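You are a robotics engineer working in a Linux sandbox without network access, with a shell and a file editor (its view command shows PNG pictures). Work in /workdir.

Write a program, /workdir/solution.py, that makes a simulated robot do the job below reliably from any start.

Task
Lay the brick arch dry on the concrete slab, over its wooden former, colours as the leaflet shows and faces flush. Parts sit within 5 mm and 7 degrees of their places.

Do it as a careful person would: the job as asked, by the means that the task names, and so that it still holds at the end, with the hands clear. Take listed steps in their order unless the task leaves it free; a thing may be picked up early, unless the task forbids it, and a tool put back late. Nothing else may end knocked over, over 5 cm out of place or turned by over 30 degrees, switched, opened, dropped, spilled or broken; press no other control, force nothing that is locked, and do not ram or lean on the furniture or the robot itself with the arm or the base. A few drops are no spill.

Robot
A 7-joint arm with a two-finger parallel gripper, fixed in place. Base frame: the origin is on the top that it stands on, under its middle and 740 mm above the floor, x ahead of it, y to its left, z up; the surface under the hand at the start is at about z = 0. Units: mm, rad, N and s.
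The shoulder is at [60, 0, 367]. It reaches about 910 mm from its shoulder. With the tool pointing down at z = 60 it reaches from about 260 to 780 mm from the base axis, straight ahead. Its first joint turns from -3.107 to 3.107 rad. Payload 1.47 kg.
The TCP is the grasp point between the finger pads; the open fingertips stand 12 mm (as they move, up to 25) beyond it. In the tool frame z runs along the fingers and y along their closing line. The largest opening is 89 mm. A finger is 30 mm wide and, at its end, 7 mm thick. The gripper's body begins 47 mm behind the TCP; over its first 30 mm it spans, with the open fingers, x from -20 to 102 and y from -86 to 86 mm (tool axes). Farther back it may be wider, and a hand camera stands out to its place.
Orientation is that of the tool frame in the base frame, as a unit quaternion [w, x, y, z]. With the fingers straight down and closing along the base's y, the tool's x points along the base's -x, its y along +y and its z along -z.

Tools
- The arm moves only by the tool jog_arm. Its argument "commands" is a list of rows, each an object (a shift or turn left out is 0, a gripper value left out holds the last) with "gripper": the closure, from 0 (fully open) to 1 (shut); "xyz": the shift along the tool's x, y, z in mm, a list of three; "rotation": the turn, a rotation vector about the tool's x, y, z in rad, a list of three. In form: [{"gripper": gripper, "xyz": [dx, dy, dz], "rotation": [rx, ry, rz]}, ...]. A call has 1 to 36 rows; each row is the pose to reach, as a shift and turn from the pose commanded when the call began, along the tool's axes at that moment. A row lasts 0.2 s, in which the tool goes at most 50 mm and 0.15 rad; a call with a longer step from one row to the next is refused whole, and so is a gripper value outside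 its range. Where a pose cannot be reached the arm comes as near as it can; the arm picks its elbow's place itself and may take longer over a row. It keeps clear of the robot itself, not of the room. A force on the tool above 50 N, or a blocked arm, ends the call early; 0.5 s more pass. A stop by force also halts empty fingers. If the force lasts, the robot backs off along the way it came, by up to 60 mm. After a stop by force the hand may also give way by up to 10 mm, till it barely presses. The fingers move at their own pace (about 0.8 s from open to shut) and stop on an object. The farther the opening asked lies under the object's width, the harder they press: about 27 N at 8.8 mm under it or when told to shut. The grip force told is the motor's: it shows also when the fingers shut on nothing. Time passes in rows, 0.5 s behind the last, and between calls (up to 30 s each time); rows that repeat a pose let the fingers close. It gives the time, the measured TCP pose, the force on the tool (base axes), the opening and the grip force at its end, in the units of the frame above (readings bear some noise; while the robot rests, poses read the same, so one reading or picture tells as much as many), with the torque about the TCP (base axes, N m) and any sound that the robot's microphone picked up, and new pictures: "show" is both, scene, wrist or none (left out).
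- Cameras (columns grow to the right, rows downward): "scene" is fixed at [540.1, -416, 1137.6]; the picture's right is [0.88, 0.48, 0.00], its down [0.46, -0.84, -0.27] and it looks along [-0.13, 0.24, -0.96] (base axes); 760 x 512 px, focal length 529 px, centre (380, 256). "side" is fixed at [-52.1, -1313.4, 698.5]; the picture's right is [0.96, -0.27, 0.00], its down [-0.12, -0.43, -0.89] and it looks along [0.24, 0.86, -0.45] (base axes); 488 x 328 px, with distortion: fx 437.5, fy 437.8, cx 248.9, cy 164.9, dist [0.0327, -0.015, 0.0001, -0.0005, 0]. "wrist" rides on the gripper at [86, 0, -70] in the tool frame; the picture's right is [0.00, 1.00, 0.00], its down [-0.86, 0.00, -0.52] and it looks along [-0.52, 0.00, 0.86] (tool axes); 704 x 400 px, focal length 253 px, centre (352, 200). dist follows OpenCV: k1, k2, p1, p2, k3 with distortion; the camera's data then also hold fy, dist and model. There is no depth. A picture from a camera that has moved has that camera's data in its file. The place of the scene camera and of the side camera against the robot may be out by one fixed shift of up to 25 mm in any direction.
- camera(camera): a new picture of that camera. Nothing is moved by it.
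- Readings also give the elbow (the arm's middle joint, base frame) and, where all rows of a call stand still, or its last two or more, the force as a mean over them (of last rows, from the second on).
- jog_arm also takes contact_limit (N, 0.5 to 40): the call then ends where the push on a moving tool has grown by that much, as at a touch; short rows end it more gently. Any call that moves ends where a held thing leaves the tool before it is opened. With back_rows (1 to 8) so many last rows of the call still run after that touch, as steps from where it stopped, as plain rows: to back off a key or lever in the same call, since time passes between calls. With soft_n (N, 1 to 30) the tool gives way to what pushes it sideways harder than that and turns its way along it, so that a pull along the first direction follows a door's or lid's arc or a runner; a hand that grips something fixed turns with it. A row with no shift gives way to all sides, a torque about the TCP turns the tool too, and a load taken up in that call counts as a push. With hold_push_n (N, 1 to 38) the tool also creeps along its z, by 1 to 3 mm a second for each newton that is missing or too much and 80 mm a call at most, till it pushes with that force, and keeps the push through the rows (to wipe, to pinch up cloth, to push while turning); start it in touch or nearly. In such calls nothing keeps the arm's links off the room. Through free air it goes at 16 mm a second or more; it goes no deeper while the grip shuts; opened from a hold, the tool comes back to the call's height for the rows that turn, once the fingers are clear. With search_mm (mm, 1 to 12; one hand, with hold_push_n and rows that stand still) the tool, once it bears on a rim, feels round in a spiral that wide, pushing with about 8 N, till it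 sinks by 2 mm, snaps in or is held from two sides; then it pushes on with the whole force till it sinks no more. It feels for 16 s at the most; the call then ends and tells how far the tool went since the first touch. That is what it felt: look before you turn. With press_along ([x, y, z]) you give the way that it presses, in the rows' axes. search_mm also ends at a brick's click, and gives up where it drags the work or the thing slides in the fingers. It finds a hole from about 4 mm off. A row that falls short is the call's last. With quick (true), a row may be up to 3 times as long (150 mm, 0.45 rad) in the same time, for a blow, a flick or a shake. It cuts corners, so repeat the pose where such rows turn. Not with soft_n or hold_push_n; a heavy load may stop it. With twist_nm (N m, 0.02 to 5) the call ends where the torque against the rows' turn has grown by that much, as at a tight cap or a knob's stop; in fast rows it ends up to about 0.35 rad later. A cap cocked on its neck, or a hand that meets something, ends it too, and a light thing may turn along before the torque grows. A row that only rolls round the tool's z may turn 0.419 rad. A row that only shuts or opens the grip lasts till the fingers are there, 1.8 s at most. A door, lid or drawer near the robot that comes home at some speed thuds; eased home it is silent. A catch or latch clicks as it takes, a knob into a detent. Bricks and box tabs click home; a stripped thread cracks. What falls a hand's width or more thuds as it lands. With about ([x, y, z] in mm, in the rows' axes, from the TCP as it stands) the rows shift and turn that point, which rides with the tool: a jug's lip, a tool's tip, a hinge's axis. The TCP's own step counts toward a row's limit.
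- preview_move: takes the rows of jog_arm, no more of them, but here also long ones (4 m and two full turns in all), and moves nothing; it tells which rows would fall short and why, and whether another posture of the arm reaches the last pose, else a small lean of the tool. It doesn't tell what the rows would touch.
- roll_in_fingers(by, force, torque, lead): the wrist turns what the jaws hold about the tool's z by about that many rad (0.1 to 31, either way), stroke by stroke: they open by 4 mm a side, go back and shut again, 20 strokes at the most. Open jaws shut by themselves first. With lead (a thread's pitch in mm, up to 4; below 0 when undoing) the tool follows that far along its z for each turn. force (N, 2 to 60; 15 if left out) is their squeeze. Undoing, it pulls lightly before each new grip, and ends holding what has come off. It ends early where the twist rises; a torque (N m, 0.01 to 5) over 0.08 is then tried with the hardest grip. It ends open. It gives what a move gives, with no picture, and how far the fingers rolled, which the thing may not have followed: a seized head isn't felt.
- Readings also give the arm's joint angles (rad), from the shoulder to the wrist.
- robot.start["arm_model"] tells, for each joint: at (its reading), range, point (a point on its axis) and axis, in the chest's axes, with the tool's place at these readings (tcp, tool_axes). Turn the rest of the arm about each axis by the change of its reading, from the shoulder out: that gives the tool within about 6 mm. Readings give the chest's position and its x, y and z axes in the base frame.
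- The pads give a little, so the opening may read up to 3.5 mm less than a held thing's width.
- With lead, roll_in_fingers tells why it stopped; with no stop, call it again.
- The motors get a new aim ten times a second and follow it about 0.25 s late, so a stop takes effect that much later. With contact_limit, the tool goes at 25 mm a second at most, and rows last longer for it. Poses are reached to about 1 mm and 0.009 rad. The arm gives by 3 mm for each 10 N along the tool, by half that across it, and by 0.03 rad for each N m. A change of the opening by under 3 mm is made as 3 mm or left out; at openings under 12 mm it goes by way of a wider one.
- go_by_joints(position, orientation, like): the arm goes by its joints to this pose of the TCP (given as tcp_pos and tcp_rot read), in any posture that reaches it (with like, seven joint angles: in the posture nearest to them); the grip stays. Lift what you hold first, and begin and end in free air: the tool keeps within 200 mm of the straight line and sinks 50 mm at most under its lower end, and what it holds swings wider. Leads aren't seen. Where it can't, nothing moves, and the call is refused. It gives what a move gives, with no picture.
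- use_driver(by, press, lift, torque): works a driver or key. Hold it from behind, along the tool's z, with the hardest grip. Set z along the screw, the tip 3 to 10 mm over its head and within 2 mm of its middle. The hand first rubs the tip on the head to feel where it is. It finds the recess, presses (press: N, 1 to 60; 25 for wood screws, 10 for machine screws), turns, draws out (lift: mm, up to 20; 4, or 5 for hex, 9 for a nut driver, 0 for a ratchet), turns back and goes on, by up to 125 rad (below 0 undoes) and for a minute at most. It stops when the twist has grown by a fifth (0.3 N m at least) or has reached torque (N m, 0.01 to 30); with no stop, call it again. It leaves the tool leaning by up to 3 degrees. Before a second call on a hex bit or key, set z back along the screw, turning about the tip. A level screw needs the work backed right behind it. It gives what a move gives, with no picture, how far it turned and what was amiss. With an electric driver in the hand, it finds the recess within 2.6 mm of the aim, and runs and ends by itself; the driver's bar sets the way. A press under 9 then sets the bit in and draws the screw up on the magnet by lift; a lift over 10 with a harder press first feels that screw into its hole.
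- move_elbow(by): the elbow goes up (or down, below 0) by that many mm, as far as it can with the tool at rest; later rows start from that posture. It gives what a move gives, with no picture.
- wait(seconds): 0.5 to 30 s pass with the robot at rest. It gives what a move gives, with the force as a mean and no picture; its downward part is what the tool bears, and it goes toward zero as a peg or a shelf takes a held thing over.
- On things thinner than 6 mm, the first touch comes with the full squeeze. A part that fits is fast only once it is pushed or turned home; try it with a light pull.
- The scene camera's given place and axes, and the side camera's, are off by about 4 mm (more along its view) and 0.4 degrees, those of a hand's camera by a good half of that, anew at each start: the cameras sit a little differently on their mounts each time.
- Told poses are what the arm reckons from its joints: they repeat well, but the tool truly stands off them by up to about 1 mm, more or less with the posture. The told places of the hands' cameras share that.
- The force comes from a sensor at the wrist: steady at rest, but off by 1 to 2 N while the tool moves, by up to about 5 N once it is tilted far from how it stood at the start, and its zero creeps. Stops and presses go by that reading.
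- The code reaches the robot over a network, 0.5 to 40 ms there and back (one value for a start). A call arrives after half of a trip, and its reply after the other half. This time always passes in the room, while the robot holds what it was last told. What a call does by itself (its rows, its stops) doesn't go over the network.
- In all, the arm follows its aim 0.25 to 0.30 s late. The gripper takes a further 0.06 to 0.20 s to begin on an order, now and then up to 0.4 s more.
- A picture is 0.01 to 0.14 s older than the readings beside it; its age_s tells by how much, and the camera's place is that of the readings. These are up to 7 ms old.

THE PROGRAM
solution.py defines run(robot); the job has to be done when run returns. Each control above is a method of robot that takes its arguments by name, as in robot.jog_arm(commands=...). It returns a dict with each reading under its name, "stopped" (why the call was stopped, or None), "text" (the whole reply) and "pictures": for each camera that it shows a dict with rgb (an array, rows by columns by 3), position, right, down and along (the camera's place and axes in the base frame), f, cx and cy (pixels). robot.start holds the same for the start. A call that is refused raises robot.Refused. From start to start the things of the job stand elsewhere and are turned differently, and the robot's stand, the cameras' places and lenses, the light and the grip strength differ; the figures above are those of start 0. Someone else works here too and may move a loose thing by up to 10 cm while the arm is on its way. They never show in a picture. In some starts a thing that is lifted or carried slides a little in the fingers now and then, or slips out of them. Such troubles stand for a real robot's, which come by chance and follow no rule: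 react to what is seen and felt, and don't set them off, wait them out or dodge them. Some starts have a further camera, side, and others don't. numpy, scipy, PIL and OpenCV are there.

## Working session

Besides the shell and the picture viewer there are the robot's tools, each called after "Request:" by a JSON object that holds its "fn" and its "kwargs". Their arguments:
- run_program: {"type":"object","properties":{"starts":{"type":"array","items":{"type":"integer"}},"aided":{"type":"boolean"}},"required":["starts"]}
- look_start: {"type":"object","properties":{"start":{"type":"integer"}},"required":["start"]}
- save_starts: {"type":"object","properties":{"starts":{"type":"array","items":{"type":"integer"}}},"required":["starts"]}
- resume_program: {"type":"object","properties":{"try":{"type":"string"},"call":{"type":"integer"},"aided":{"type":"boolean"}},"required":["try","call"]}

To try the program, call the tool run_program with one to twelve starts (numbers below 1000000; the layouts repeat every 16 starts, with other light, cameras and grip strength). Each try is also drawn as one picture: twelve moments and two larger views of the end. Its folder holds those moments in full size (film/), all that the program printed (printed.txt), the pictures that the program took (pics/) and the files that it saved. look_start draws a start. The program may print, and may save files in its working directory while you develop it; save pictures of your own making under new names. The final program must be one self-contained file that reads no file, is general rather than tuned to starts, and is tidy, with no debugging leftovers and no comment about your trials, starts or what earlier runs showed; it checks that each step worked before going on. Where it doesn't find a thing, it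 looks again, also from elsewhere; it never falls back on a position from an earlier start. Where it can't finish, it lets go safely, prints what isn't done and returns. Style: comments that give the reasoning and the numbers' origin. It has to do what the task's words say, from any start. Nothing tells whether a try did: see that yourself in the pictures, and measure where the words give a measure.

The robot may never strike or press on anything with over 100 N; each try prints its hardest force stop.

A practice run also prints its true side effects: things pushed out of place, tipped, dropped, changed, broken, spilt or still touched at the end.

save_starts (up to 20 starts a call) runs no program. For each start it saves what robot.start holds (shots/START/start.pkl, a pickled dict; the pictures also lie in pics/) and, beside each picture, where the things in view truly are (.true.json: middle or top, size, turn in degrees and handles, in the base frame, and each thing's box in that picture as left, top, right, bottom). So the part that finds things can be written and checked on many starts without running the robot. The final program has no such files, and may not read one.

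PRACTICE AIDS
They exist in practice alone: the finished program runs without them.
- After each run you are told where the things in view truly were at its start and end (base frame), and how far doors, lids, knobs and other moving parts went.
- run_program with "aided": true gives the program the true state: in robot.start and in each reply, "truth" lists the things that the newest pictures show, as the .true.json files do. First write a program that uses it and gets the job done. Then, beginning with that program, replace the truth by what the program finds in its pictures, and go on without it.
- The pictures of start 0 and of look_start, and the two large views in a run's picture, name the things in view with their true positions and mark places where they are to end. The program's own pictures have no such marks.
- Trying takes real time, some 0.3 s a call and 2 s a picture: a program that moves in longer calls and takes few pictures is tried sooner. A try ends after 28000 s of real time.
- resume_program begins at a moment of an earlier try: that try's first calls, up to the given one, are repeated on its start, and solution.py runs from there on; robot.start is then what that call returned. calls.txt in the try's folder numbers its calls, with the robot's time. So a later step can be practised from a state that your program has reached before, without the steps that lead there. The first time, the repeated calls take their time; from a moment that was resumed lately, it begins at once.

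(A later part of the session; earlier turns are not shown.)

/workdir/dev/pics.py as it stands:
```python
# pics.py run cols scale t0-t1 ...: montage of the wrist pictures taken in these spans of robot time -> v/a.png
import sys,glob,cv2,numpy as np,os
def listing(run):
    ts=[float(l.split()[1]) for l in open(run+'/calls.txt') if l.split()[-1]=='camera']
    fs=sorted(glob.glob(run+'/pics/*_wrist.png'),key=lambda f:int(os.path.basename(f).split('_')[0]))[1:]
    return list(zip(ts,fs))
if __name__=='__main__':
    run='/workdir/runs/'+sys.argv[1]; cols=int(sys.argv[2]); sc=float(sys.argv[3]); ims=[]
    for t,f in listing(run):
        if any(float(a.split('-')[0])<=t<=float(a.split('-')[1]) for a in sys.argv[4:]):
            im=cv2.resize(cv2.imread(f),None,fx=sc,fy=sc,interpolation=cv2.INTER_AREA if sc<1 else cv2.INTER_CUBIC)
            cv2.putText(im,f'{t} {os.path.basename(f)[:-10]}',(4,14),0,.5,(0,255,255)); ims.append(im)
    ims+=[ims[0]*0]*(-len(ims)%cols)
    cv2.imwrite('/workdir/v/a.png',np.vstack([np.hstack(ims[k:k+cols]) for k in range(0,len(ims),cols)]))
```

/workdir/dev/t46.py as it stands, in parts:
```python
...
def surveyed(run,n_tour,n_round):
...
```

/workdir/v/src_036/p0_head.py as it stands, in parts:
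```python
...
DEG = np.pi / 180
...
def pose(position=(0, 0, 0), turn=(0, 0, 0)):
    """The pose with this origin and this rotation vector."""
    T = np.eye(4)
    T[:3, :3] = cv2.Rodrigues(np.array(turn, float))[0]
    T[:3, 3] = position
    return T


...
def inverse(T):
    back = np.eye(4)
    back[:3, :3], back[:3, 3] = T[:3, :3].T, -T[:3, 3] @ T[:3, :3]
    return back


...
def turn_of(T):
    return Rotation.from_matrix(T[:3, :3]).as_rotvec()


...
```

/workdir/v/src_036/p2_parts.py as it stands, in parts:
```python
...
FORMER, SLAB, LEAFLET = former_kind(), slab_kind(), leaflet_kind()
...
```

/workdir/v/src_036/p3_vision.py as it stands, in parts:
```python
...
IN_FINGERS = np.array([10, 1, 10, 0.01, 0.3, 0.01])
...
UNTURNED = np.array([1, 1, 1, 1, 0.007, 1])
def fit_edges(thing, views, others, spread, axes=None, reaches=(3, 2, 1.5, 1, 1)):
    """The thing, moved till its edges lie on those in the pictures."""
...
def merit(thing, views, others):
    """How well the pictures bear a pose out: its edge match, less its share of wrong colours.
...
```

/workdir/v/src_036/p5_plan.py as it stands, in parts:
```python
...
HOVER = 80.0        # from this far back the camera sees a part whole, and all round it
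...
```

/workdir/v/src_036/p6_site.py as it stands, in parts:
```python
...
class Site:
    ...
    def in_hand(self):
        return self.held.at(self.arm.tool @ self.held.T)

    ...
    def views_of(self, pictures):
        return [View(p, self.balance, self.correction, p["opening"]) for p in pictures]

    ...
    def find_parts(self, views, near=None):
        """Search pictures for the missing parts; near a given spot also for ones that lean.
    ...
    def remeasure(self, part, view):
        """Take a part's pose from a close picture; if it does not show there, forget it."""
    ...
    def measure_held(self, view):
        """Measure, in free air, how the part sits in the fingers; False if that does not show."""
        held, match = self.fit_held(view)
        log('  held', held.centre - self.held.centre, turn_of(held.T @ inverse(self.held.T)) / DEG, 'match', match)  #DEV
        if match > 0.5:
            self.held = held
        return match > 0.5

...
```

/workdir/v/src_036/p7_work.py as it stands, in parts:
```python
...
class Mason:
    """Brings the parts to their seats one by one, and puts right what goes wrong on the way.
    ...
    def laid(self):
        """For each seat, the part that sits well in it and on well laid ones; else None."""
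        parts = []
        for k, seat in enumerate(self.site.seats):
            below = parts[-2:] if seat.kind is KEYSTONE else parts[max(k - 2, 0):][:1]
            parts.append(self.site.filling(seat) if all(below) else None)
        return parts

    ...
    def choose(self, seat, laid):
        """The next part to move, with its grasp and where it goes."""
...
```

View /workdir/v/a.png

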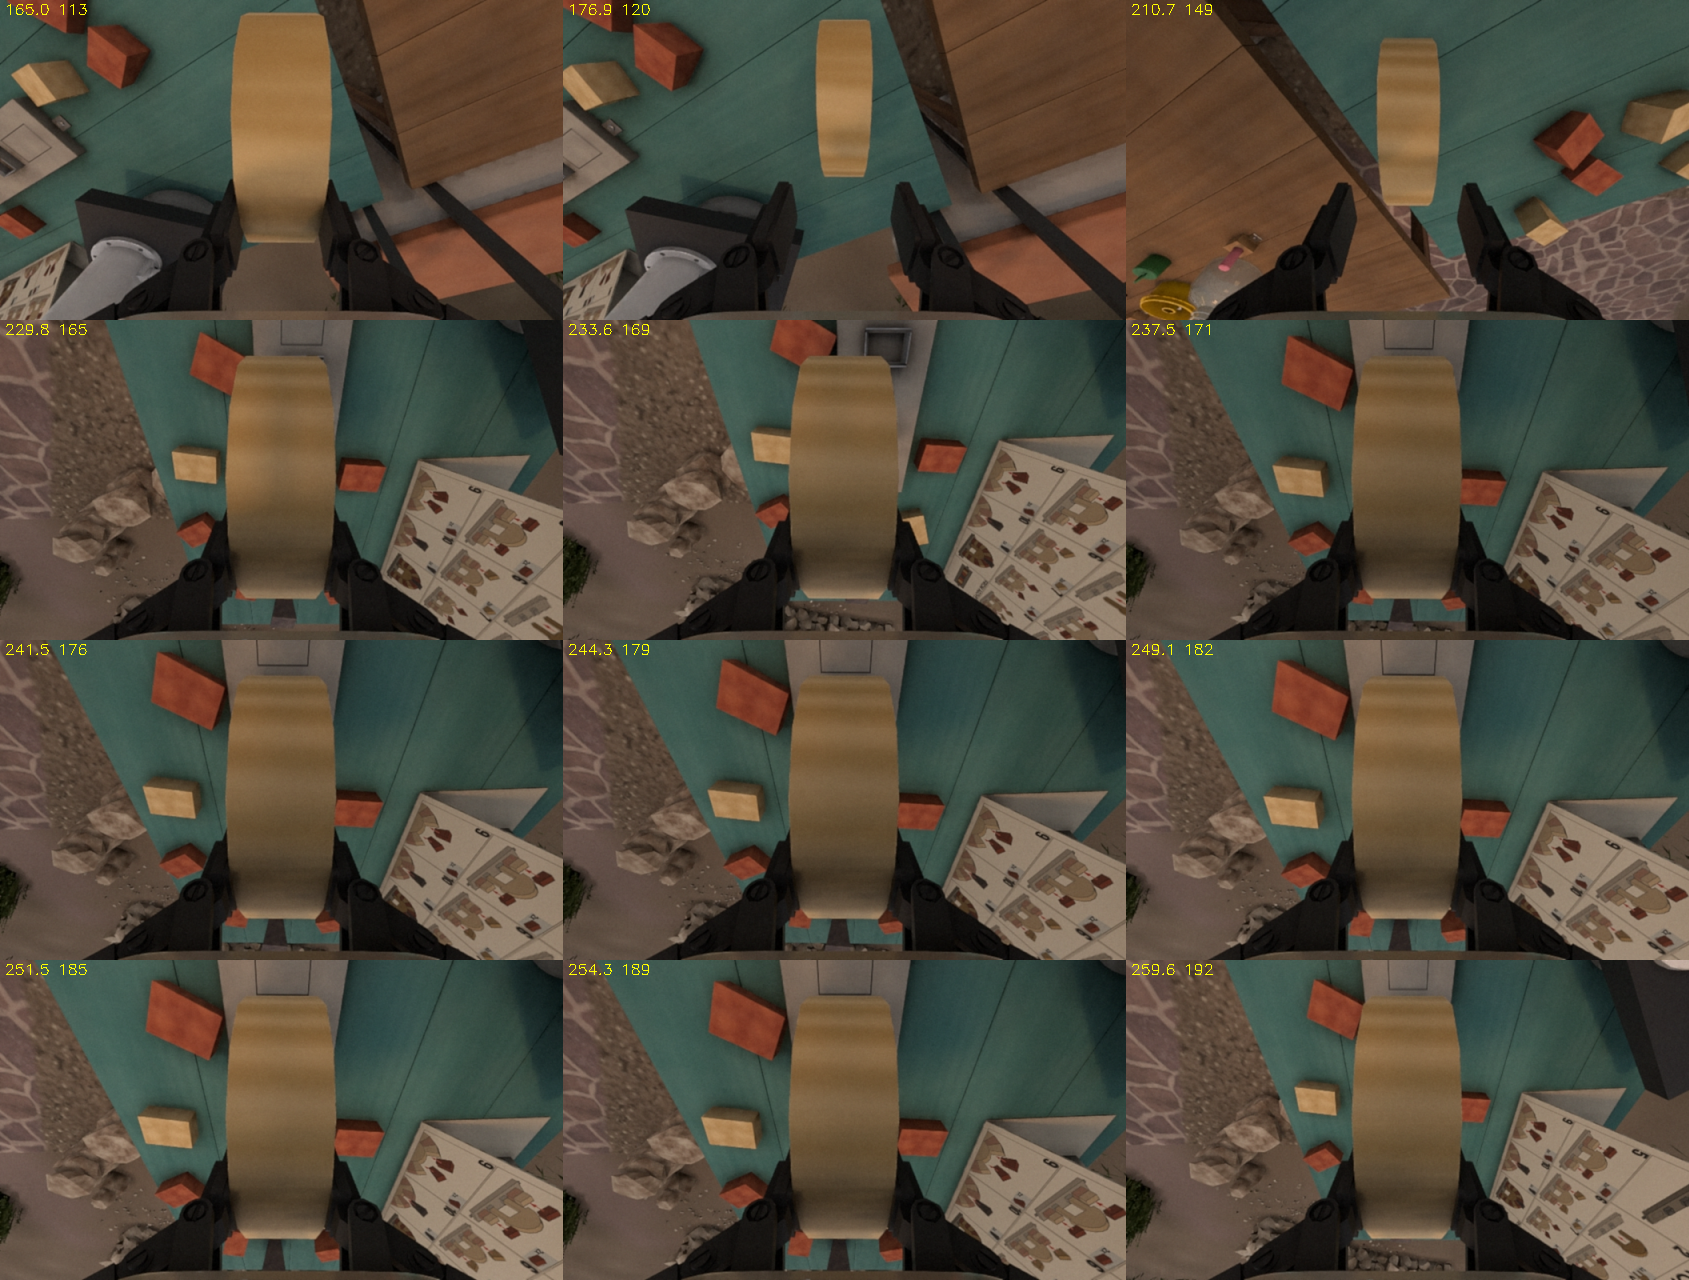

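```bash
cd /workdir; sed -n 1,400p src/p5_plan.py
```

```text
# ---------------------------------------------------------------------------------------------
# Planning
# ---------------------------------------------------------------------------------------------

HOVER = 80.0        # from this far back the camera sees a part whole, and all round it
OFFER = 30.0        # a part is held this far off its seat while both are measured
LIFT = 50.0         # the slow first stretch of a lift, after which the grip is checked
SKEWS = np.array([-24, -16, -8, 8, 16, 24]) * DEG
SKEW_WIDENING = 40.0    # mm of opening for each rad, when the 30 mm wide pads bear with their edges
EASY = 2.9          # the cost up to which a move is made without looking for a better way


@functools.cache
def hand_points(opening):
    """Points all over the hand, in the tool frame, and the leeway that each one needs."""
    hand = hand_at(np.eye(4), opening)
    fingers, body = hand.kind.solids[:2], hand.kind.solids[2:]
    groups = [s.skin(6) for s in fingers] + [s.skin(15) for s in body]
    leeway = np.concatenate([np.full(len(g), 0 if k < 2 else 4) for k, g in enumerate(groups)])
    return place(hand.T, np.vstack(groups)), leeway


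class Obstacles:
    """The table's top and some things, for asking how near the robot would come to them."""

    def __init__(self, things, table=True):
        self.ground = 0 if table else -np.inf
        solids = [(thing, solid) for thing in things for solid in thing.kind.body]
        normals = [solid.normals @ thing.T[:3, :3].T for thing, solid in solids]
        self.planes = [(n, (solid.offsets + n @ thing.T[:3, 3])[:, None])
                       for n, (thing, solid) in zip(normals, solids)]
        self.middles = np.array([place(thing.T, solid.middle) for thing, solid in solids])
        self.radii = np.array([solid.radius for _, solid in solids])
        self.own = np.array([thing is COLUMN for thing, _ in solids])

    def gap(self, points, leeway=0, skip=False):
        """The least distance of the points, less their leeway; 40 mm stands for plenty."""
        middle = (points.max(0) + points.min(0)) / 2
        reach = (np.linalg.norm(points - middle, axis=1) + leeway).max()
        least = min((points[:, 2] - leeway).min() - self.ground, 40)
        apart_by = np.linalg.norm(self.middles - middle, axis=1) - self.radii - reach
        for k in np.flatnonzero((apart_by < least) > skip):
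            normals, offsets = self.planes[k]
            beyond = normals @ points.T - offsets
            distance = beyond.max(0)
            if len(normals) == 6 and distance.min() > 0:    # faces about square to each other
                distance = np.sqrt((beyond.clip(0) ** 2).sum(0))
            least = min(least, (distance - leeway).min())
        return least

    def hand_gap(self, tool, opening):
        points, leeway = hand_points(2 * round(opening / 2))
        return self.gap(place(tool, points), leeway)

    def links_gap(self, joints):
        """The same for the wrist and the forearm, as a chain of balls.

        The balls grow toward the elbow, which may wander a little. The arm keeps clear of its
        own column by itself.
        """
        tool, elbow, wrist = links(joints)
        flange, knuckle = place(tool, [-Z * 170, -Z * WRIST_TO_TCP])
        balls = np.vstack([np.linspace(flange, knuckle, 3), np.linspace(wrist, elbow, 7)[:5]])
        return self.gap(balls, np.array([44, 46, 52, 62, 66, 74, 82, 90]), self.own)

    def arm_gap(self, tool):
        """That gap for a pose of the tool; -1 if it is out of reach."""
        joints = joints_for(tool)
        return -1 if joints is None else self.links_gap(joints)


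class Grasp:
    """The tool's pose in a part's frame, the width there, and the share of the pads that bears.

    With a skew, the hand comes turned by that angle about the vertical, and the closing jaws
    turn the part on the table till it lies square to them, or till it jams between them.
    """

    def __init__(self, T, width, bearing, middle, skew=0.0):
        self.T, self.width, self.bearing, self.middle, self.skew = T, width, bearing, middle, skew
        self.opening = min(width + 18 + 60 * abs(skew), FULL_OPENING)

    def squared(self, part, opening=0.0):
        """The part's pose once the jaws have closed on it, or have stopped at this opening."""
        jammed = np.clip((opening - self.width) / SKEW_WIDENING, 0, abs(self.skew))
        pivot = place(part.T, self.middle)
        return pose(pivot, Z * (self.skew - np.sign(self.skew) * jammed)) @ shifted(part.T, -pivot)

    def on(self, part):
        """The tool's pose as it grips the part."""
        return self.squared(part) @ self.T


@functools.cache
def grasps_of(kind):
    """All the ways to pinch a kind of part, every 10 degrees round each closing line."""
    pad = np.array(list(itertools.product(np.linspace(-13, 13, 5), [0], np.linspace(-35, -2, 7))))
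    grasps = []
    for solid, anchor, axis in kind.holds:
        for y, angle in itertools.product((axis, -axis), np.arange(0, 360, 10) * DEG):
            z = pose(turn=axis * angle)[:3, :3] @ np.roll(axis, 1)
            rate = solid.normals @ y
            for across, depth in itertools.product((0, -7, 7, -14, 14), (3, 7, 10.5, 15, 20)):
                tips = frame(anchor + across * np.cross(y, z) + depth * z, np.cross(y, z), y, z)
                points = place(tips, pad)
                room = solid.offsets - points @ solid.normals.T
                half = (room[:, rate > 0.5] / rate[rate > 0.5]).min(1) * (room.min(1) > 0)
                bears = half > max(half.max() - 2.5, 0)     # the pads give by about that much
                width = 2 * half.max()
                if bears.mean() > 0.3 and width < FULL_OPENING - 4:
                    grasps.append(Grasp(tips @ pose(-Z * fingertip(width)), width, bears.mean(),
                                        points[bears].mean(0)))
    return grasps


def offered(seat):
    """The pose in which a part waits before its seat."""
    return shifted(seat.T, OFFER * seat.way_out)


def way_off(part):
    """The shifts that lift a part; from under the robot's plate it is first drawn out."""
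    points = place(part.T, part.kind.skin)
    for out in (distance * way for distance in range(0, 150, 10) for way in (X, Y, -Y, -X)):
        if min(STAND.distance(points + out + height * Z).min() for height in (30, 60, 90)) > 6:
            break
    return [out + 5 * Z, out + LIFT * Z] if out.any() else [LIFT * Z]


def pick_gap(part, grasp, shifts, others, everything):
    """The least room on the way to a part, round the closing fingers and on lifting it."""
    tool = grasp.on(part)
    hover = tool @ pose(-Z * HOVER)
    yield others.hand_gap(tool, grasp.width)
    yield everything.hand_gap(tool, grasp.opening) + 3 * (grasp.opening == FULL_OPENING)
    yield from (others.arm_gap(T) for T in (tool, hover, shifted(tool, shifts[-1])))
    for share in (0.25, 0.6, 1):
        yield others.hand_gap(tool @ pose(-Z * HOVER * share), grasp.opening)
        yield others.hand_gap(shifted(hover, Z * 120 * share), grasp.opening)
        for a, b in zip([0 * Z, *shifts], shifts):
            yield others.hand_gap(shifted(tool, a + (b - a) * share), grasp.width)
    if grasp.skew:
        yield others.gap(place(shifted(grasp.squared(part), Z * 6), part.kind.skin))


def put_gap(seat, held, width, others):
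    """The same for setting a part down, held in this pose of the tool frame, and leaving it."""
    tool = seat.T @ inverse(held)
    offer, hover = offered(seat) @ inverse(held), tool @ pose(-Z * HOVER)
    yield others.hand_gap(tool, width)
    yield others.hand_gap(tool, width + 14)
    yield from (others.arm_gap(T) for T in (tool, offer, hover))
    for share in (0.25, 0.6, 1):
        yield others.hand_gap(shifted(tool, OFFER * share * seat.way_out), width)
        yield others.hand_gap(tool @ pose(-Z * HOVER * share), width + 14)
        yield others.hand_gap(shifted(offer, Z * 120 * share), width)


def least(gaps, needed=2.5):
    """The least of the gaps; gives up at the first that is too narrow.

    2.5 mm cover the errors of the arm and of the camera, which are about 1 mm each.
    """
    result = np.inf
    for gap in gaps:
        result = min(result, gap)
        if result < needed:
            return -np.inf
    return result


def best_move(part, seats, things, barred=(), limit=np.inf, skews=(0,)):
    """The cheapest (cost, grasp, seat) that takes a part to one of the seats; None if none does.

    The cost counts against a leaning hand (1 for a lean of 1 rad), little pad on the part, a long
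    lever to its centre of mass, a skew, a long way and narrow gaps. barred holds tool poses that
    have just failed.
    """
    rest = [thing for thing in things if thing is not part]
    others, everything = Obstacles(rest), Obstacles([*rest, part])
    grasps = [Grasp(g.T, g.width, g.bearing, g.middle, skew) for g in grasps_of(part.kind)
              for skew in skews if not skew or abs(g.T[:3, 1] @ part.T[2, :3]) < 0.05]
    if not (seats and grasps):
        return None
    fingers = np.array([grasp.T[:3, 2] for grasp in grasps])
    levers = np.array([grasp.middle for grasp in grasps]) - part.kind.centre
    weakness = np.array([1.5 * (1 - grasp.bearing) + 4 * abs(grasp.skew) for grasp in grasps])

    def strain(T):
        lean = np.arccos(np.clip(-fingers @ T[2, :3], -1, 1))
        lever = np.linalg.norm(levers @ T[:2, :3].T, axis=1) / part.kind.radius
        return np.where(lean < 76 * DEG, lean ** 2, np.inf) + 2 * lever ** 2

    ends = [Seat(seat.kind, seat.colour, seat.T @ S, seat.way_out)
            for seat in seats for S in part.kind.symmetries]
    costs = np.array([strain(end.T) + np.linalg.norm(end.centre - part.centre) / 1500
                      for end in ends]) + weakness + strain(part.T)
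    shifts = way_off(part)

    def is_barred(tool):
        return any(np.less(apart(tool, failed), (25, 0.15)).all() for failed in barred)

    @functools.cache
    def at_pick(grasp):
        if is_barred(grasp.on(part)):
            return -np.inf
        return least(pick_gap(part, grasp, shifts, others, everything))

    best = None
    for index in np.argsort(costs, axis=None):
        end, grasp = ends[index // len(grasps)], grasps[index % len(grasps)]
        cost = costs.flat[index]
        if cost >= limit:
            break
        if at_pick(grasp) > 0 and not is_barred(end.T @ grasp.T):
            at_put = least(put_gap(end, inverse(grasp.T), grasp.width, others))
            cost += sum(2.4 * max(1 - gap / 6, 0) ** 2 for gap in (at_pick(grasp), at_put))
            if cost < limit:
                best, limit = (cost, grasp, end), cost
    return best


def can_take(part, things):
    """Whether an easy grasp, with the hand leaning by 50 degrees at most, gets the part out."""
    others, everything, shifts = Obstacles(things), Obstacles([*things, part]), way_off(part)
    return any(least(pick_gap(part, grasp, shifts, others, everything), 5) > 0
               for grasp in sorted(grasps_of(part.kind), key=lambda grasp: -grasp.bearing)
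               if (part.T @ grasp.T)[2, 2] < -np.cos(50 * DEG))


def resting_places(part, things, table, stances):
    """Seats on roomy spots of the table where the arm works at ease, at eight headings each."""
    rest = [thing for thing in things if thing is not part]
    grid = table_grid(table, 25, 75) + 25 * Z
    radius = np.linalg.norm((grid - SHOULDER)[:, :2], axis=1)
    # The hand reaches over loose parts, but not over the fixed things.
    room = np.min([t.distance(grid) - 40 * (t.kind not in PART_KINDS) for t in rest], 0)
    worth = (np.minimum(room - part.kind.radius, 70) - 0.3 * (abs(radius - 470) - 90).clip(0)
             - 0.06 * np.linalg.norm(grid - part.centre, axis=1)
             - 0.3 * (130 - inside_table(table, grid)).clip(0))
    worth[(room < 45) | (radius < 270) | (radius > 680)] = -np.inf      # within the told reach
    seats = []
    for _ in range(4):
        if worth.max() > -np.inf:
            spot = grid[worth.argmax()]
            worth[np.linalg.norm(grid - spot, axis=1) < 110] = -np.inf
            bearing = np.arctan2(spot[1], spot[0] - SHOULDER[0])
            turns = np.arange(0, 180 if part.kind is STRAIGHT else 360, 45) * DEG
            seats += [Seat(part.kind, part.colour, pose(spot * [1, 1, 0], Z * (bearing + a)) @ T, Z)
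                      for a in turns for T in stances]
    obstacles = Obstacles(rest, table=False)
    return [seat for seat in seats if obstacles.gap(place(seat.T, seat.kind.skin)) > 12
            and inside_table(table, place(seat.T, seat.kind.corners)).min() > 20]


def any_move(part, seats, things, barred):
    return (best_move(part, seats, things, barred)
            or best_move(part, seats, things, barred, skews=SKEWS))


def on_its_side(part):
    """Whether a brick lies on one of the faces that show in the arch, by which it is laid."""
    return part.kind is not FORMER and abs(part.T[2, 1]) > 0.5


def likeness(T, seat):
    """The cosine of the tilt that brings a part from this pose to that in its seat."""
    return max((T @ S)[2, :3] @ seat.T[2, :3] for S in seat.kind.symmetries)


def move_to_regrip(part, seat, things, table, barred):
    """A move to a spot from which the part can go on to its seat; its cost is that of both."""
    rest = [thing for thing in things if thing is not part]
    best = None
    for stance in part.kind.stances:
        if on_its_side(part.at(stance)) or likeness(stance, seat) < -0.1:
            continue
        places = resting_places(part, things, table, [stance])
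        for _ in range(5):
            move = any_move(part, places, things, barred)
            if not move or best and move[0] > best[0]:
                break
            onward = best_move(part.at(move[2].T), [seat], rest, limit=EASY + 1)
            if onward and not (best and best[0] < move[0] + onward[0]):
                best = (move[0] + onward[0], *move[1:])
            if onward and onward[0] < EASY / 2:
                break
            places = [place for place in places if place.error_to(move[2].T)[1] > 0.4]
    return best


def move_to_turn(part, seat, things, table, barred):
    """For a part that is too far round for one fresh grip: to a stance nearer to its seat's.

    A brick on its side may also be set on an edge, 25 degrees short, to tip the rest of the way.
    """
    kind = part.kind
    trials = [[T] for T in sorted(kind.stances, key=lambda T: -likeness(T, seat))
              if likeness(T, seat) > likeness(part.T, seat) + 0.1 and not on_its_side(part.at(T))]
    if on_its_side(part):
        trials.append([kind.resting_on(-(pose(turn=np.cross(T[:3, 1], Z) * tip) @ T)[2, :3])
                       for T in kind.stances[:2] if not on_its_side(part.at(T))
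                       for tip in (-25 * DEG, 25 * DEG)])
    moves = (best_move(part, resting_places(part, things, table, stances), things, barred)
             for stances in trials)
    return next(filter(None, moves), None)


def raised(tool, height):
    """A pose at that height at least, drawn in or out till the arm reaches it; and its joints.

    go_by_joints takes no posture with the elbow near the mast.
    """
    offset = (tool[:3, 3] - SHOULDER) * [1, 1, 0]
    toward_easy = unit(offset) * np.sign(450 - np.linalg.norm(offset))
    for pull in range(0, 300, 30):
        trial = shifted(tool, pull * toward_easy + max(height - tool[2, 3], 0) * Z)
        joints = joints_for(trial)
        if joints is not None and COLUMN.distance(links(joints)[1]) > 115:
            return trial, joints
    return tool, None


def inward(centre, table):
    """The shift that brings a load to where it could be taken up again, should it fall.

    A brick may tumble for two or three of its lengths, so 160 mm are kept from the table's edge.
    With the hand leaning, the arm reaches one from 160 to 820 mm out; 100 mm of that are spare.
    """
    out = (centre - SHOULDER) * [1, 1, 0]
    shift = unit(out) * np.clip(np.linalg.norm(out), 260, 720) - out
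    for corner, outward in zip(table, unit(table - np.roll(table, 1, 0))):
        shift = shift - outward * max((centre + shift - corner) @ outward + 160, 0)
    return shift


def carrying_line(first, last, load, table):
    """Poses of the tool, at the table's level, that lead a load straight between two postures.

    One long swing would bulge toward the table's edge, and would fling a load that slips out.
    Hops of 80 mm and 0.7 rad stay within 10 mm of the line and under some 0.2 m/s.
    """
    a, b = (place(links(angles)[0], load.centre) for angles in (first, last))
    hops = int(max(np.linalg.norm((b - a)[:2]) / 80, abs(last - first)[:6].max() / 0.7)) + 1
    for share in np.arange(1, hops) / hops:
        tool, centre = links(first + share * (last - first))[0], a + share * (b - a)
        tool = shifted(tool, centre + inward(centre, table) - place(tool, load.centre))
        yield shifted(tool, -Z * tool[2, 3])


def route(start, joints, goal, opening, load, things, table):
    """A pose to rise to from the start, and postures to swing through to near the goal; or None.

    joints are the angles at the start, if they are known; they hold where no rise is needed.

    The way keeps 20 mm from all known things and passes above any brick, known or not, that rests
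    on the table. Each stop on it begins at its lowest and is raised till the swings are clear.
    """
    obstacles = Obstacles(things)
    carried = np.zeros((0, 3)) if load is None else place(load.T, load.kind.skin)
    points, leeway = hand_points(2 * round(opening / 2))
    points, leeway = np.vstack([points, carried]), np.r_[leeway, np.zeros(len(carried))]

    def is_clear(angles, slack=0):
        outline = place(links(angles)[0], points)
        return (outline[:, 2].min() > KEY_LENGTH + 10 - slack
                and obstacles.gap(outline, leeway) > 20 - slack
                and obstacles.links_gap(angles) > -2 * slack)

    def is_open(foot, up):
        """Whether a straight line keeps 7 mm from all things, or about as much as its foot does."""
        needed = np.clip(obstacles.gap(place(foot, points), leeway) - 1, 1, 7)
        return all(obstacles.gap(place(T, points), leeway) > needed
                   for T in straight(foot, up, 6) if apart(foot, T)[0] > 15)

    def stops_above(foot, asides):
        """Ever higher clear poses, with their joints; an end must be reached in a straight line."""
        is_end = foot is start or foot is goal
        for height in np.arange(max(foot[2, 3], 100), max(foot[2, 3] + 1, 500), 25):
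            for aside in asides:
                up, angles = raised(shifted(foot, aside), height)
                if foot is start and joints is not None and apart(up, start)[0] < 5:
                    if is_clear(joints, slack=5):   # the arm never stands quite as was planned
                        yield start, joints
                        break
                elif angles is not None and is_clear(angles) and (not is_end or is_open(foot, up)):
                    yield up, angles
                    break

    def lowest_way(asides):
        safer = [inward(place(start, load.centre), table)] if load else []
        ladders = [stops_above(start, safer + asides), stops_above(goal, asides)]
        stops = [next(ladder, None) for ladder in ladders]
        if load and all(stops):
            for foot in carrying_line(stops[0][1], stops[1][1], load, table):
                ladders.insert(-1, stops_above(foot, asides))
                stops.insert(-1, next(ladders[-2], None))
        k = 0
```

```bash
cd /workdir; cat > dev/t48.py <<'E'
import sys; sys.path.insert(0,'/workdir/dev'); from t46 import *
np.set_printoptions(precision=1,suppress=True)
site,at=surveyed('036_start1450',13,5); print('slab',site.slab.T[:3,3],turn_of(site.slab.T))
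L=listing('/workdir/runs/036_start1450'); views=site.views_of([pic(f,88.8) for t,f in L[:18]])
site.find_parts(views); S.log=print
class A: pass
site.arm=A()
part=[p for p in site.parts if p.kind is FORMER][0]
v=at(176.9,58); part.T=pose([-135.7,-368,0],Z*(-2.4+62*DEG))
site.remeasure(part,v)
v=at(210.7,62); site.remeasure(part,v)
tool=v.tool@pose(Z*HOVER); print('grasp in part',inverse(part.T)@tool)
site.parts.remove(part); site.held=part.at(inverse(tool)@part.T)
for t in (229.8,233.6,237.5,241.5,244.3,249.1,251.5,254.3,259.6,272.8):
    v=at(t,43); site.arm.tool=v.tool; print(t,'tool in slab',(inverse(site.slab.T)@v.tool)[:3,3],turn_of(inverse(site.slab.T)@v.tool@pose(turn=X*np.pi))/DEG); site.measure_held(v); print('   in slab',(inverse(site.slab.T)@site.in_hand.T)[:3,3],turn_of(inverse(site.slab.T)@site.in_hand.T)/DEG)
    others=site.parts
    print('    merits by turn about crown centre',[ (a,round(merit(fit_edges(site.in_hand.at(site.in_hand.T@pose(Z*90,Y*a*DEG)@pose(-Z*90)),[v],others,IN_FINGERS*UNTURNED,v.tool@pose(Z*6),reaches=(3,2,1.5,1)),[v],others),2)) for a in range(-10,11,2)])
E
time python3 dev/t48.py solnew; awk '$2>=226 && $2<=262' runs/036_start1450/calls.txt | tr '\n' ';'; grep -n "UNTURNED\|IN_FINGERS" src/p3_vision.py
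```

```text
slab [363.3 -67.4  21.7] [-0.   0.  -2.4]
  refit wooden former [-137.8 -378.2  103.3] moved [ -2.1 -10.2   0.3] 2.5126699750994175 match 0.9659863945578231 True
  refit wooden former [-136.6 -379.6  103.2] moved [ 1.2 -1.4 -0. ] 0.05499898346180924 match 0.968944099378882 True
grasp in part [[ -1.   -0.   -0.   -1.7]
 [ -0.    1.   -0.   -0.9]
 [  0.   -0.   -1.  151.8]
 [  0.    0.    0.    1. ]]
229.8 tool in slab [-14.5  24.9 231.5] [-0.2 -0.3  0.4]
  held [ 0.9 -0.8 10.3] [-0.2  2.   0.1] match 0.95260663507109
   in slab [-11.1  23.7  69.5] [   3.4   -0.7 -179.8]
    merits by turn about crown centre [(-10, 0.9), (-8, 0.95), (-6, 0.96), (-4, 0.95), (-2, 0.93), (0, 0.94), (2, 0.93), (4, 0.92), (6, 0.86), (8, 0.8), (10, 0.88)]
233.6 tool in slab [-25.2  51.1 241.5] [-0.   3.9  0.1]
  held [-0.1  0.1  0.1] [-0.1  0.  -0.1] match 0.9619047619047619
   in slab [-33.8  50.2  79.6] [  3.1   0.6 179.9]
    merits by turn about crown centre [(-10, 0.88), (-8, 0.94), (-6, 0.95), (-4, 0.97), (-2, 0.98), (0, 0.96), (2, 0.95), (4, 0.91), (6, 0.81), (8, 0.74), (10, 0.87)]
237.5 tool in slab [  6.2  -0.9 191.3] [0.5 4.1 0.2]
  held [ 0.3 -0.  -0.1] [-0. -0.  0.] match 0.9289099526066351
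   in slab [-2.6 -0.3 29.6] [  3.4  -0.3 179.9]
    merits by turn about crown centre [(-10, 0.9), (-8, 0.96), (-6, 0.96), (-4, 0.93), (-2, 0.83), (0, 0.93), (2, 0.94), (4, 0.92), (6, 0.87), (8, 0.77), (10, 0.86)]
241.5 tool in slab [  2.6  -0.2 184.3] [0.5 4.1 0.2]
  held [ 0.1  0.1 -0.1] [-0.1 -0.  -0. ] match 0.9389671361502347
   in slab [-6.1  0.2 22.6] [  3.4  -0.2 179.9]
    merits by turn about crown centre [(-10, 0.89), (-8, 0.94), (-6, 0.97), (-4, 0.96), (-2, 0.83), (0, 0.94), (2, 0.93), (4, 0.92), (6, 0.84), (8, 0.8), (10, 0.88)]
244.3 tool in slab [  9.2  -0.7 184.2] [0.5 4.1 0.2]
  held [ 0.7 -0.  -0.2] [ 0.1 -0.  -0.1] match 0.9115171650055371
   in slab [ 1.1  0.  22.6] [  3.5  -0.3 179.9]
    merits by turn about crown centre [(-10, 0.89), (-8, 0.94), (-6, 0.9), (-4, 0.91), (-2, 0.92), (0, 0.92), (2, 0.88), (4, 0.76), (6, 0.83), (8, 0.77), (10, 0.71)]
249.1 tool in slab [  9.2  -0.1 169.8] [0.2 3.7 0.4]
  held [-0.9  0.   0.2] [ 0. -0. -0.] match 0.95260663507109
   in slab [ 1.2 -0.5  8. ] [  -2.9   -0.2 -179.7]
    merits by turn about crown centre [(-10, 0.89), (-8, 0.93), (-6, 0.96), (-4, 0.95), (-2, 0.95), (0, 0.95), (2, 0.94), (4, 0.93), (6, 0.86), (8, 0.75), (10, 0.89)]
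251.5 tool in slab [  9.5   0.1 170.3] [0.1 3.8 0.5]
  held [ 0.  -0.1  0. ] [0.1 0.  0. ] match 0.95260663507109
   in slab [ 1.3 -0.3  8.5] [  -3.    -0.2 -179.6]
    merits by turn about crown centre [(-10, 0.89), (-8, 0.94), (-6, 0.94), (-4, 0.95), (-2, 0.95), (0, 0.95), (2, 0.93), (4, 0.91), (6, 0.84), (8, 0.8), (10, 0.91)]
254.3 tool in slab [  9.2   0.2 170.1] [0.1 3.8 0. ]
  held [ 0.  -0.1 -0. ] [ 0.1 -0.   0. ] match 0.9478672985781991
   in slab [0.9 0.1 8.3] [  3.1   0.  179.8]
    merits by turn about crown centre [(-10, 0.88), (-8, 0.94), (-6, 0.95), (-4, 0.96), (-2, 0.96), (0, 0.95), (2, 0.95), (4, 0.93), (6, 0.83), (8, 0.79), (10, 0.88)]
259.6 tool in slab [  8.7   0.1 260.5] [0.1 3.8 0. ]
  held [ 0.4 -0.  -0.1] [ 0. -0.  0.] match 0.8325581395348837
   in slab [ 0.8  0.2 98.8] [  3.1  -0.  179.8]
    merits by turn about crown centre [(-10, 0.92), (-8, 0.96), (-6, 0.96), (-4, 0.83), (-2, 0.85), (0, 0.83), (2, 0.94), (4, 0.91), (6, 0.87), (8, 0.81), (10, 0.89)]
272.8 tool in slab [ 570.2 -141.3  243.7] [   4.3    2.6 -117.3]
  held [ 1.7 -0.1  7.1] [ 0.3 -5.  -0.1] match 0.9455445544554455
   in slab [ 578.3 -126.5   75.6] [ 3.9 -6.8 62.4]
    merits by turn about crown centre [(-10, 0.94), (-8, 0.9), (-6, 0.84), (-4, 0.92), (-2, 0.94), (0, 0.94), (2, 0.84), (4, 0.82), (6, 0.83), (8, 0.94), (10, 0.94)]
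133 227.1 s go_by_joints;134 228.9 s go_by_joints;135 229.8 s go_by_joints;136 229.8 s preview_move;137 229.8 s camera;138 232.7 s jog_arm;139 233.6 s go_by_joints;140 233.6 s preview_move;141 233.6 s camera;142 237.5 s jog_arm;143 237.5 s camera;144 239.0 s jog_arm;145 240.4 s jog_arm;146 241.5 s jog_arm;147 241.5 s camera;148 243.4 s jog_arm;149 244.3 s jog_arm;150 244.3 s camera;151 248.1 s jog_arm;152 249.1 s jog_arm;153 249.1 s camera;154 250.5 s jog_arm;155 251.5 s jog_arm;156 251.5 s camera;157 253.3 s jog_arm;158 254.3 s jog_arm;159 254.3 s camera;160 256.5 s jog_arm;161 259.6 s jog_arm;162 259.6 s camera;163 261.5 s jog_arm;207:IN_FINGERS = np.array([10, 1, 10, 0.01, 0.3, 0.01])
209:UNTURNED = np.array([1, 1, 1, 1, 0.007, 1])
real	0m29.534s
user	0m35.828s
sys	0m0.602s
```

```bash
cd /workdir; cat runs/036_start1429/printed.txt; awk '$NF=="camera" && $2<260{printf "%s ",$2}' runs/036_start1429/calls.txt; echo; python3 dev/pics.py 036_start1429 4 0.6 95-165; grep -l "former has touched" runs/*/printed.txt | tr '\n' ' '; echo; grep -h "touched something" runs/0[23]*/printed.txt | sort | uniq -c
```

```text
The wooden former has touched something short of its seat.
A grasp has come to nothing.
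The red straight brick is no longer where it was on the table.
The red wedge brick is no longer where it was on the table.
The red wedge brick is no longer where it was on the table.
The arch is laid.
6.2 10.1 14.4 18.5 21.3 23.3 24.7 26.9 30.1 32.5 38.1 40.4 48.7 52.5 56.9 60.5 66.5 104.7 121.1 126.1 130.8 134.8 138.7 141.6 147.9 151.9 156.3 161.8 181.8 193.3 202.6 204.3 205.4 206.6 210.1 220.3 241.3 244.6 246.7 253.2 
runs/023_start912/printed.txt runs/036_start1429/printed.txt runs/036_start1450/printed.txt 
      1 The beige wedge brick has touched something short of its seat.
      1 The red straight brick has touched something short of its seat.
      4 The wooden former has touched something short of its seat.
```

View /workdir/v/a.png

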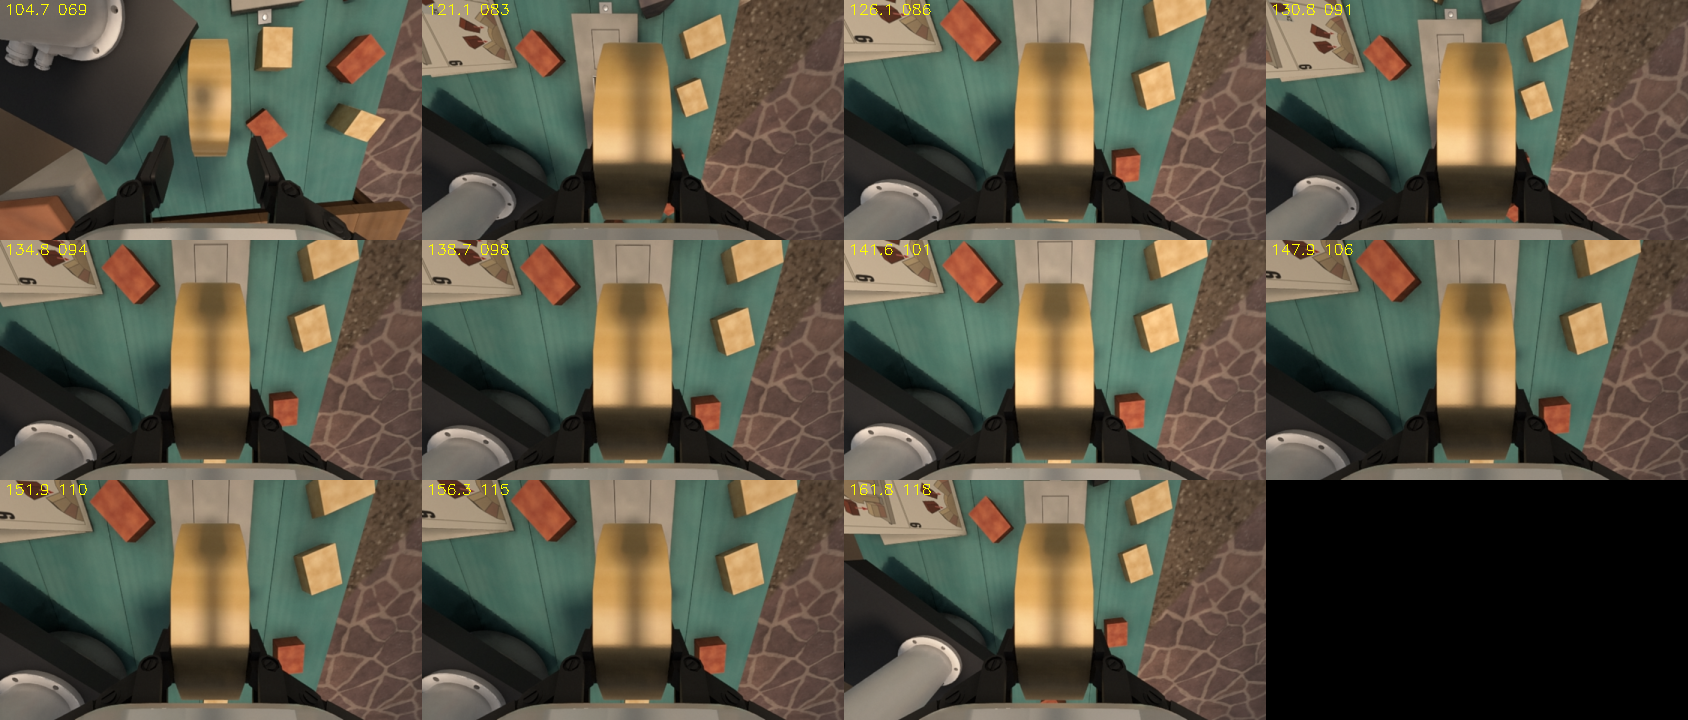

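```bash
cd /workdir; cat > dev/t49.py <<'E'
import sys; sys.path.insert(0,'/workdir/dev'); from t46 import *
np.set_printoptions(precision=1,suppress=True)
site,at=surveyed('036_start1429',12,5); print('slab',site.slab.T[:3,3],turn_of(site.slab.T))
L=listing('/workdir/runs/036_start1429'); views=site.views_of([pic(f,88.8) for t,f in L[:17]])
site.find_parts(views); S.log=print
class A: pass
site.arm=A()
part=[p for p in site.parts if p.kind is FORMER][0]
m=Mason(None,site); p,(c,g,end)=m.choose(site.seats[0],m.laid())
v=at(104.7,62); site.remeasure(part,v)
print('grasp in part',g.T)
site.parts.remove(part); site.held=part.at(inverse(g.T))
for t in (121.1,126.1,130.8,134.8,138.7,141.6,147.9,151.9,156.3,161.8,181.8):
    v=at(t,43); site.arm.tool=v.tool; print(t,'tool in slab',(inverse(site.slab.T)@v.tool)[:3,3],turn_of(inverse(site.slab.T)@v.tool@pose(turn=X*np.pi))/DEG, (inverse(site.slab.T)@v.tool)[:3,2]/DEG); site.measure_held(v); print('   in slab',(inverse(site.slab.T)@site.in_hand.T)[:3,3],(inverse(site.slab.T)@site.in_hand.T)[:3,2]/DEG)
    others=site.parts
    print('    merits by turn about crown centre',[ (a,round(merit(fit_edges(site.in_hand.at(site.in_hand.T@pose(Z*90,Y*a*DEG)@pose(-Z*90)),[v],others,IN_FINGERS*UNTURNED,v.tool@pose(Z*6),reaches=(3,2,1.5,1)),[v],others),2)) for a in range(-10,11,2)])
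E
time python3 dev/t49.py solnew; cat src/p3_vision.py | sed -n 195,300p
```

```text
slab [364.8 -68.1  18.3] [-0.   0.   0.8]
  refit wooden former [  65.8 -207.3  102.5] moved [-1.5 -0.9  0. ] 0.302848456479694 match 0.9666666666666667 True
grasp in part [[  1.    0.    0.2  -1.5]
 [  0.   -1.    0.    0. ]
 [  0.2   0.   -1.  156.3]
 [  0.    0.    0.    1. ]]
121.1 tool in slab [ 30.  -50.2 237.1] [-0.1 -9.9  0.2] [  9.9  -0.1 -56.4]
  held [-0.3  0.9  0.1] [-0.1  0.  -0.3] match 0.8592964824120602
   in slab [ 30.9 -51.6  80.6] [ 0.1  0.3 57.3]
    merits by turn about crown centre [(-10, 0.75), (-8, 0.8), (-6, 0.79), (-4, 0.83), (-2, 0.88), (0, 0.82), (2, 0.74), (4, 0.7), (6, 0.69), (8, 0.7), (10, 0.75)]
126.1 tool in slab [ -0.8  -0.7 186.8] [-0.1 -9.8 -0.3] [  9.8  -0.1 -56.5]
  held [ 1.2 -0.2  1.8] [-0.1 -2.7  0.2] match 0.9743589743589743
   in slab [-3.6 -1.9 28.9] [ 2.9  0.3 57.2]
    merits by turn about crown centre [(-10, 0.74), (-8, 0.76), (-6, 0.77), (-4, 0.83), (-2, 0.86), (0, 0.97), (2, 0.96), (4, 0.93), (6, 0.82), (8, 0.8), (10, 0.74)]
130.8 tool in slab [ 26.1 -51.1 238. ] [  0.3 -12.4  -0.3] [ 12.3   0.3 -56. ]
  held [ 0.1 -0.  -0. ] [0. 0. 0.] match 0.9693877551020408
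   in slab [ 30.7 -51.2  80.2] [ 0.3 -0.1 57.3]
    merits by turn about crown centre [(-10, 0.75), (-8, 0.82), (-6, 0.83), (-4, 0.85), (-2, 0.95), (0, 0.97), (2, 0.94), (4, 0.94), (6, 0.88), (8, 0.76), (10, 0.75)]
134.8 tool in slab [ -4.9   0.1 187.9] [  0.2 -12.4  -0.3] [ 12.3   0.2 -56. ]
  held [-0.1 -0.1  0. ] [0.  0.  0.1] match 0.9743589743589743
   in slab [-0.4 -0.  30. ] [ 0.2 -0.1 57.3]
    merits by turn about crown centre [(-10, 0.79), (-8, 0.81), (-6, 0.81), (-4, 0.83), (-2, 0.9), (0, 0.97), (2, 0.96), (4, 0.95), (6, 0.81), (8, 0.72), (10, 0.79)]
138.7 tool in slab [ -2.4   0.1 179.9] [ -0.1 -12.7   0.2] [ 12.6  -0.  -55.9]
  held [-0.4 -0.1 -0.1] [ 0.2 -0.  -0.1] match 0.9692307692307692
   in slab [ 2.4 -0.6 22.2] [-0.   0.1 57.3]
    merits by turn about crown centre [(-10, 0.79), (-8, 0.81), (-6, 0.82), (-4, 0.82), (-2, 0.84), (0, 0.97), (2, 0.95), (4, 0.92), (6, 0.81), (8, 0.73), (10, 0.79)]
141.6 tool in slab [ -8.4   0.3 179.8] [  0.3 -13.   -0.3] [ 12.9   0.2 -55.8]
  held [-0.  0. -0.] [-0. -0. -0.] match 0.958974358974359
   in slab [-2.8  0.6 22.1] [-0.3 -0.3 57.3]
    merits by turn about crown centre [(-10, 0.81), (-8, 0.79), (-6, 0.84), (-4, 0.83), (-2, 0.84), (0, 0.96), (2, 0.95), (4, 0.94), (6, 0.8), (8, 0.73), (10, 0.81)]
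147.9 tool in slab [ -7.8  -0.3 164.9] [  0.4 -12.6  -0.2] [ 12.5   0.3 -55.9]
  held [-0.  -0.1  0. ] [-0.1 -0.   0.1] match 0.9487179487179487
   in slab [-3.4  0.1  7.1] [ 0.1 -0.3 57.3]
    merits by turn about crown centre [(-10, 0.84), (-8, 0.82), (-6, 0.81), (-4, 0.83), (-2, 0.83), (0, 0.95), (2, 0.96), (4, 0.93), (6, 0.78), (8, 0.75), (10, 0.84)]
151.9 tool in slab [ -6.6  -0.3 164.6] [  0.4 -12.4  -0.2] [ 12.3   0.3 -56. ]
  held [-0.  0. -0.] [-0.1 -0.   0. ] match 0.9538461538461539
   in slab [-2.8 -0.1  6.8] [ 0.3 -0.2 57.3]
    merits by turn about crown centre [(-10, 0.84), (-8, 0.84), (-6, 0.82), (-4, 0.83), (-2, 0.83), (0, 0.95), (2, 0.95), (4, 0.93), (6, 0.8), (8, 0.76), (10, 0.84)]
156.3 tool in slab [ -7.   -1.3 164.1] [  0.4 -12.3  -0.1] [ 12.2   0.4 -56. ]
  held [0. 0. 0.] [ 0. -0. -0.] match 0.9487179487179487
   in slab [-3.6 -1.   6.3] [ 0.5 -0.2 57.3]
    merits by turn about crown centre [(-10, 0.85), (-8, 0.84), (-6, 0.85), (-4, 0.82), (-2, 0.83), (0, 0.95), (2, 0.95), (4, 0.93), (6, 0.76), (8, 0.75), (10, 0.85)]
161.8 tool in slab [ -7.1  -0.8 253.9] [  0.4 -12.2  -0.1] [ 12.1   0.4 -56. ]
  held [ 0.1 -0.  -0. ] [-0. -0.  0.] match 0.958974358974359
   in slab [-3.8 -0.5 96.2] [ 0.5 -0.2 57.3]
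    merits by turn about crown centre [(-10, 0.67), (-8, 0.82), (-6, 0.81), (-4, 0.82), (-2, 0.85), (0, 0.96), (2, 0.96), (4, 0.94), (6, 0.85), (8, 0.82), (10, 0.67)]
181.8 tool in slab [-586.6  155.5  242.7] [ -12.9   -8.1 -119.5] [ -5.9 -11.  -55.9]
  held [ 0.3  0.1 -0.3] [-0.1  0.  -0. ] match 0.9693877551020408
   in slab [-588.9  151.4   85.3] [-0.1 -0.  57.3]
    merits by turn about crown centre [(-10, 0.84), (-8, 0.87), (-6, 0.9), (-4, 0.84), (-2, 0.96), (0, 0.97), (2, 0.96), (4, 0.95), (6, 0.88), (8, 0.79), (10, 0.84)]

# How far a pose may be off (mm along, then rad about three axes): flat on the table, or anyhow.
ON_TABLE = np.array([20, 20, 0.2, 0.001, 0.001, 0.5])
ANYHOW = np.array([20, 20, 20, 0.3, 0.3, 0.3])
# Seen again: a part anywhere, a part on the table, and the slab.
NEARBY = np.array([4, 4, 4, 0.06, 0.06, 0.06])
NEAR_FLAT = np.array([20, 20, 0.3, 0.003, 0.003, 0.5])
DRIFT = np.array([0.7, 0.7, 0.4, 0.0007, 0.0007, 0.002])
# In its own axes: a brick in a pier, and a wedge in the ring.
ON_BED = np.array([3, 3, 0.4, 0.005, 0.005, 0.045])
ON_FLANK = np.array([0.4, 3, 3, 0.045, 0.005, 0.005])
# In the tool's axes: a part between the pads can only slide along them and turn on them.
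IN_FINGERS = np.array([10, 1, 10, 0.01, 0.3, 0.01])
# Seen edge-on, the former's round crown tells next to nothing of a turn about its own axis, y.
UNTURNED = np.array([1, 1, 1, 1, 0.007, 1])


def fit_edges(thing, views, others, spread, axes=None, reaches=(3, 2, 1.5, 1, 1)):
    """The thing, moved till its edges lie on those in the pictures."""
    axes = pose(thing.centre) if axes is None else axes
    start, so_far = inverse(axes) @ thing.T, np.zeros(6)
    for reach in reaches:
        points, slope, offsets, contrast, _ = map(
            np.concatenate, zip(*(view.edges(thing, others, reach) for view in views)))
        rows = motion_rows(points, slope, shifted(axes, axes[:3, :3] @ so_far[:3]))
        so_far = so_far + solve(rows, offsets, contrast, reach, spread, so_far)
        thing = thing.at(axes @ pose(so_far[:3], so_far[3:]) @ start)
    return thing


def edge_match(thing, views, others):
    """The share of a thing's visible edges that the pictures show within 1.3 pixels.

    An inner edge between two faces that are lit alike does not show, so it counts little.
    """
    _, _, offsets, contrast, outer = map(
        np.concatenate, zip(*(view.edges(thing, others, 2) for view in views)))
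    found = (abs(offsets) < 1.3) & (contrast > 8)
    return found.sum() / (np.where(found | outer, 1, 0.4).sum() + 5)


def fit_lengthwise(thing, axis, views, others):
    """The best fit of a long thing, tried by steps along it, since its long edges fit anywhere."""
    trials = [fit_edges(thing.at(thing.T @ pose(axis * shift)), views, others, ON_TABLE,
                        reaches=(4, 2)) for shift in range(-40, 41, 10)]
    return max(trials, key=lambda trial: edge_match(trial, views, others))


def colour_shares(thing, views, others):
    """How much of each colour the pictures show where the thing should be in plain sight.

    A few points prove nothing, so the shares add up to 1 only where there are many.
    """
    counts = np.zeros(UNSEEN + 1)
    skin = place(thing.T, thing.kind.skin)
    for view in views:
        if view.shows(skin).any():
            plain = view.outline([thing], -3) & ~view.outline(view.hand, 7)
            points = skin[view.sample(plain, skin) & ~thing.hides(view.eye, skin, -0.2)]
            for other in view.in_line_with(thing, others):
                points = points[~other.hides(view.eye, points, 3)]
            counts += np.bincount(view.sample(view.colours, points), minlength=UNSEEN + 1)
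    return counts[:UNSEEN] / (counts[:UNSEEN].sum() + 2)


def merit(thing, views, others):
    """How well the pictures bear a pose out: its edge match, less its share of wrong colours.

    A right pose in plain sight comes to about 0.9, and one with only its long edges right to
    about 0.5. The thresholds that are used with this measure lie between the two.
    """
    share = colour_shares(thing, views, others)
    return edge_match(thing, views, others) - share @ wrongness([thing.colour])


# The slab is sought before the camera's mount is known, the leaflet only as an obstacle.
LEAST_MATCH = {SLAB: 0.55, LEAFLET: 0.1, FORMER: 0.55}


class Evidence:
    """How much of the right colour, less how much of a wrong one, a pose's outline holds.

    Sums along the picture's rows turn the sum over an outline into one along its rim.
    """

    def __init__(self, views, colours, known, table=None):
        self.views = views
        self.weights = [view.evidence(colours, known, table) for view in views]
        self.sums = [np.pad(np.cumsum(w, 1), ((1, 1), (1, 0))) for w in self.weights]

    def about(self, thing, most=7):
        """The same evidence, from only those views that show most of the thing."""
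        points = place(thing.T, thing.kind.skin[::5])
        worth = [abs(view.sample(weight, points)).mean() / np.linalg.norm(thing.centre - view.eye)
                 for view, weight in zip(self.views, self.weights)]
        best = [k for k in np.argsort(worth)[-most:] if worth[k] > 0.15 * max(worth)]
        few = copy.copy(self)
        few.views, few.weights, few.sums = ([items[k] for k in best]
                                            for items in (self.views, self.weights, self.sums))
        return few

    def votes(self, points):
        return sum(view.sample(w, points) for view, w in zip(self.views, self.weights))

    def score(self, kind, poses, samples=4):
        """In square mm, summed over the views, for each of many poses."""
real	0m30.937s
user	0m37.914s
sys	0m0.641s
```

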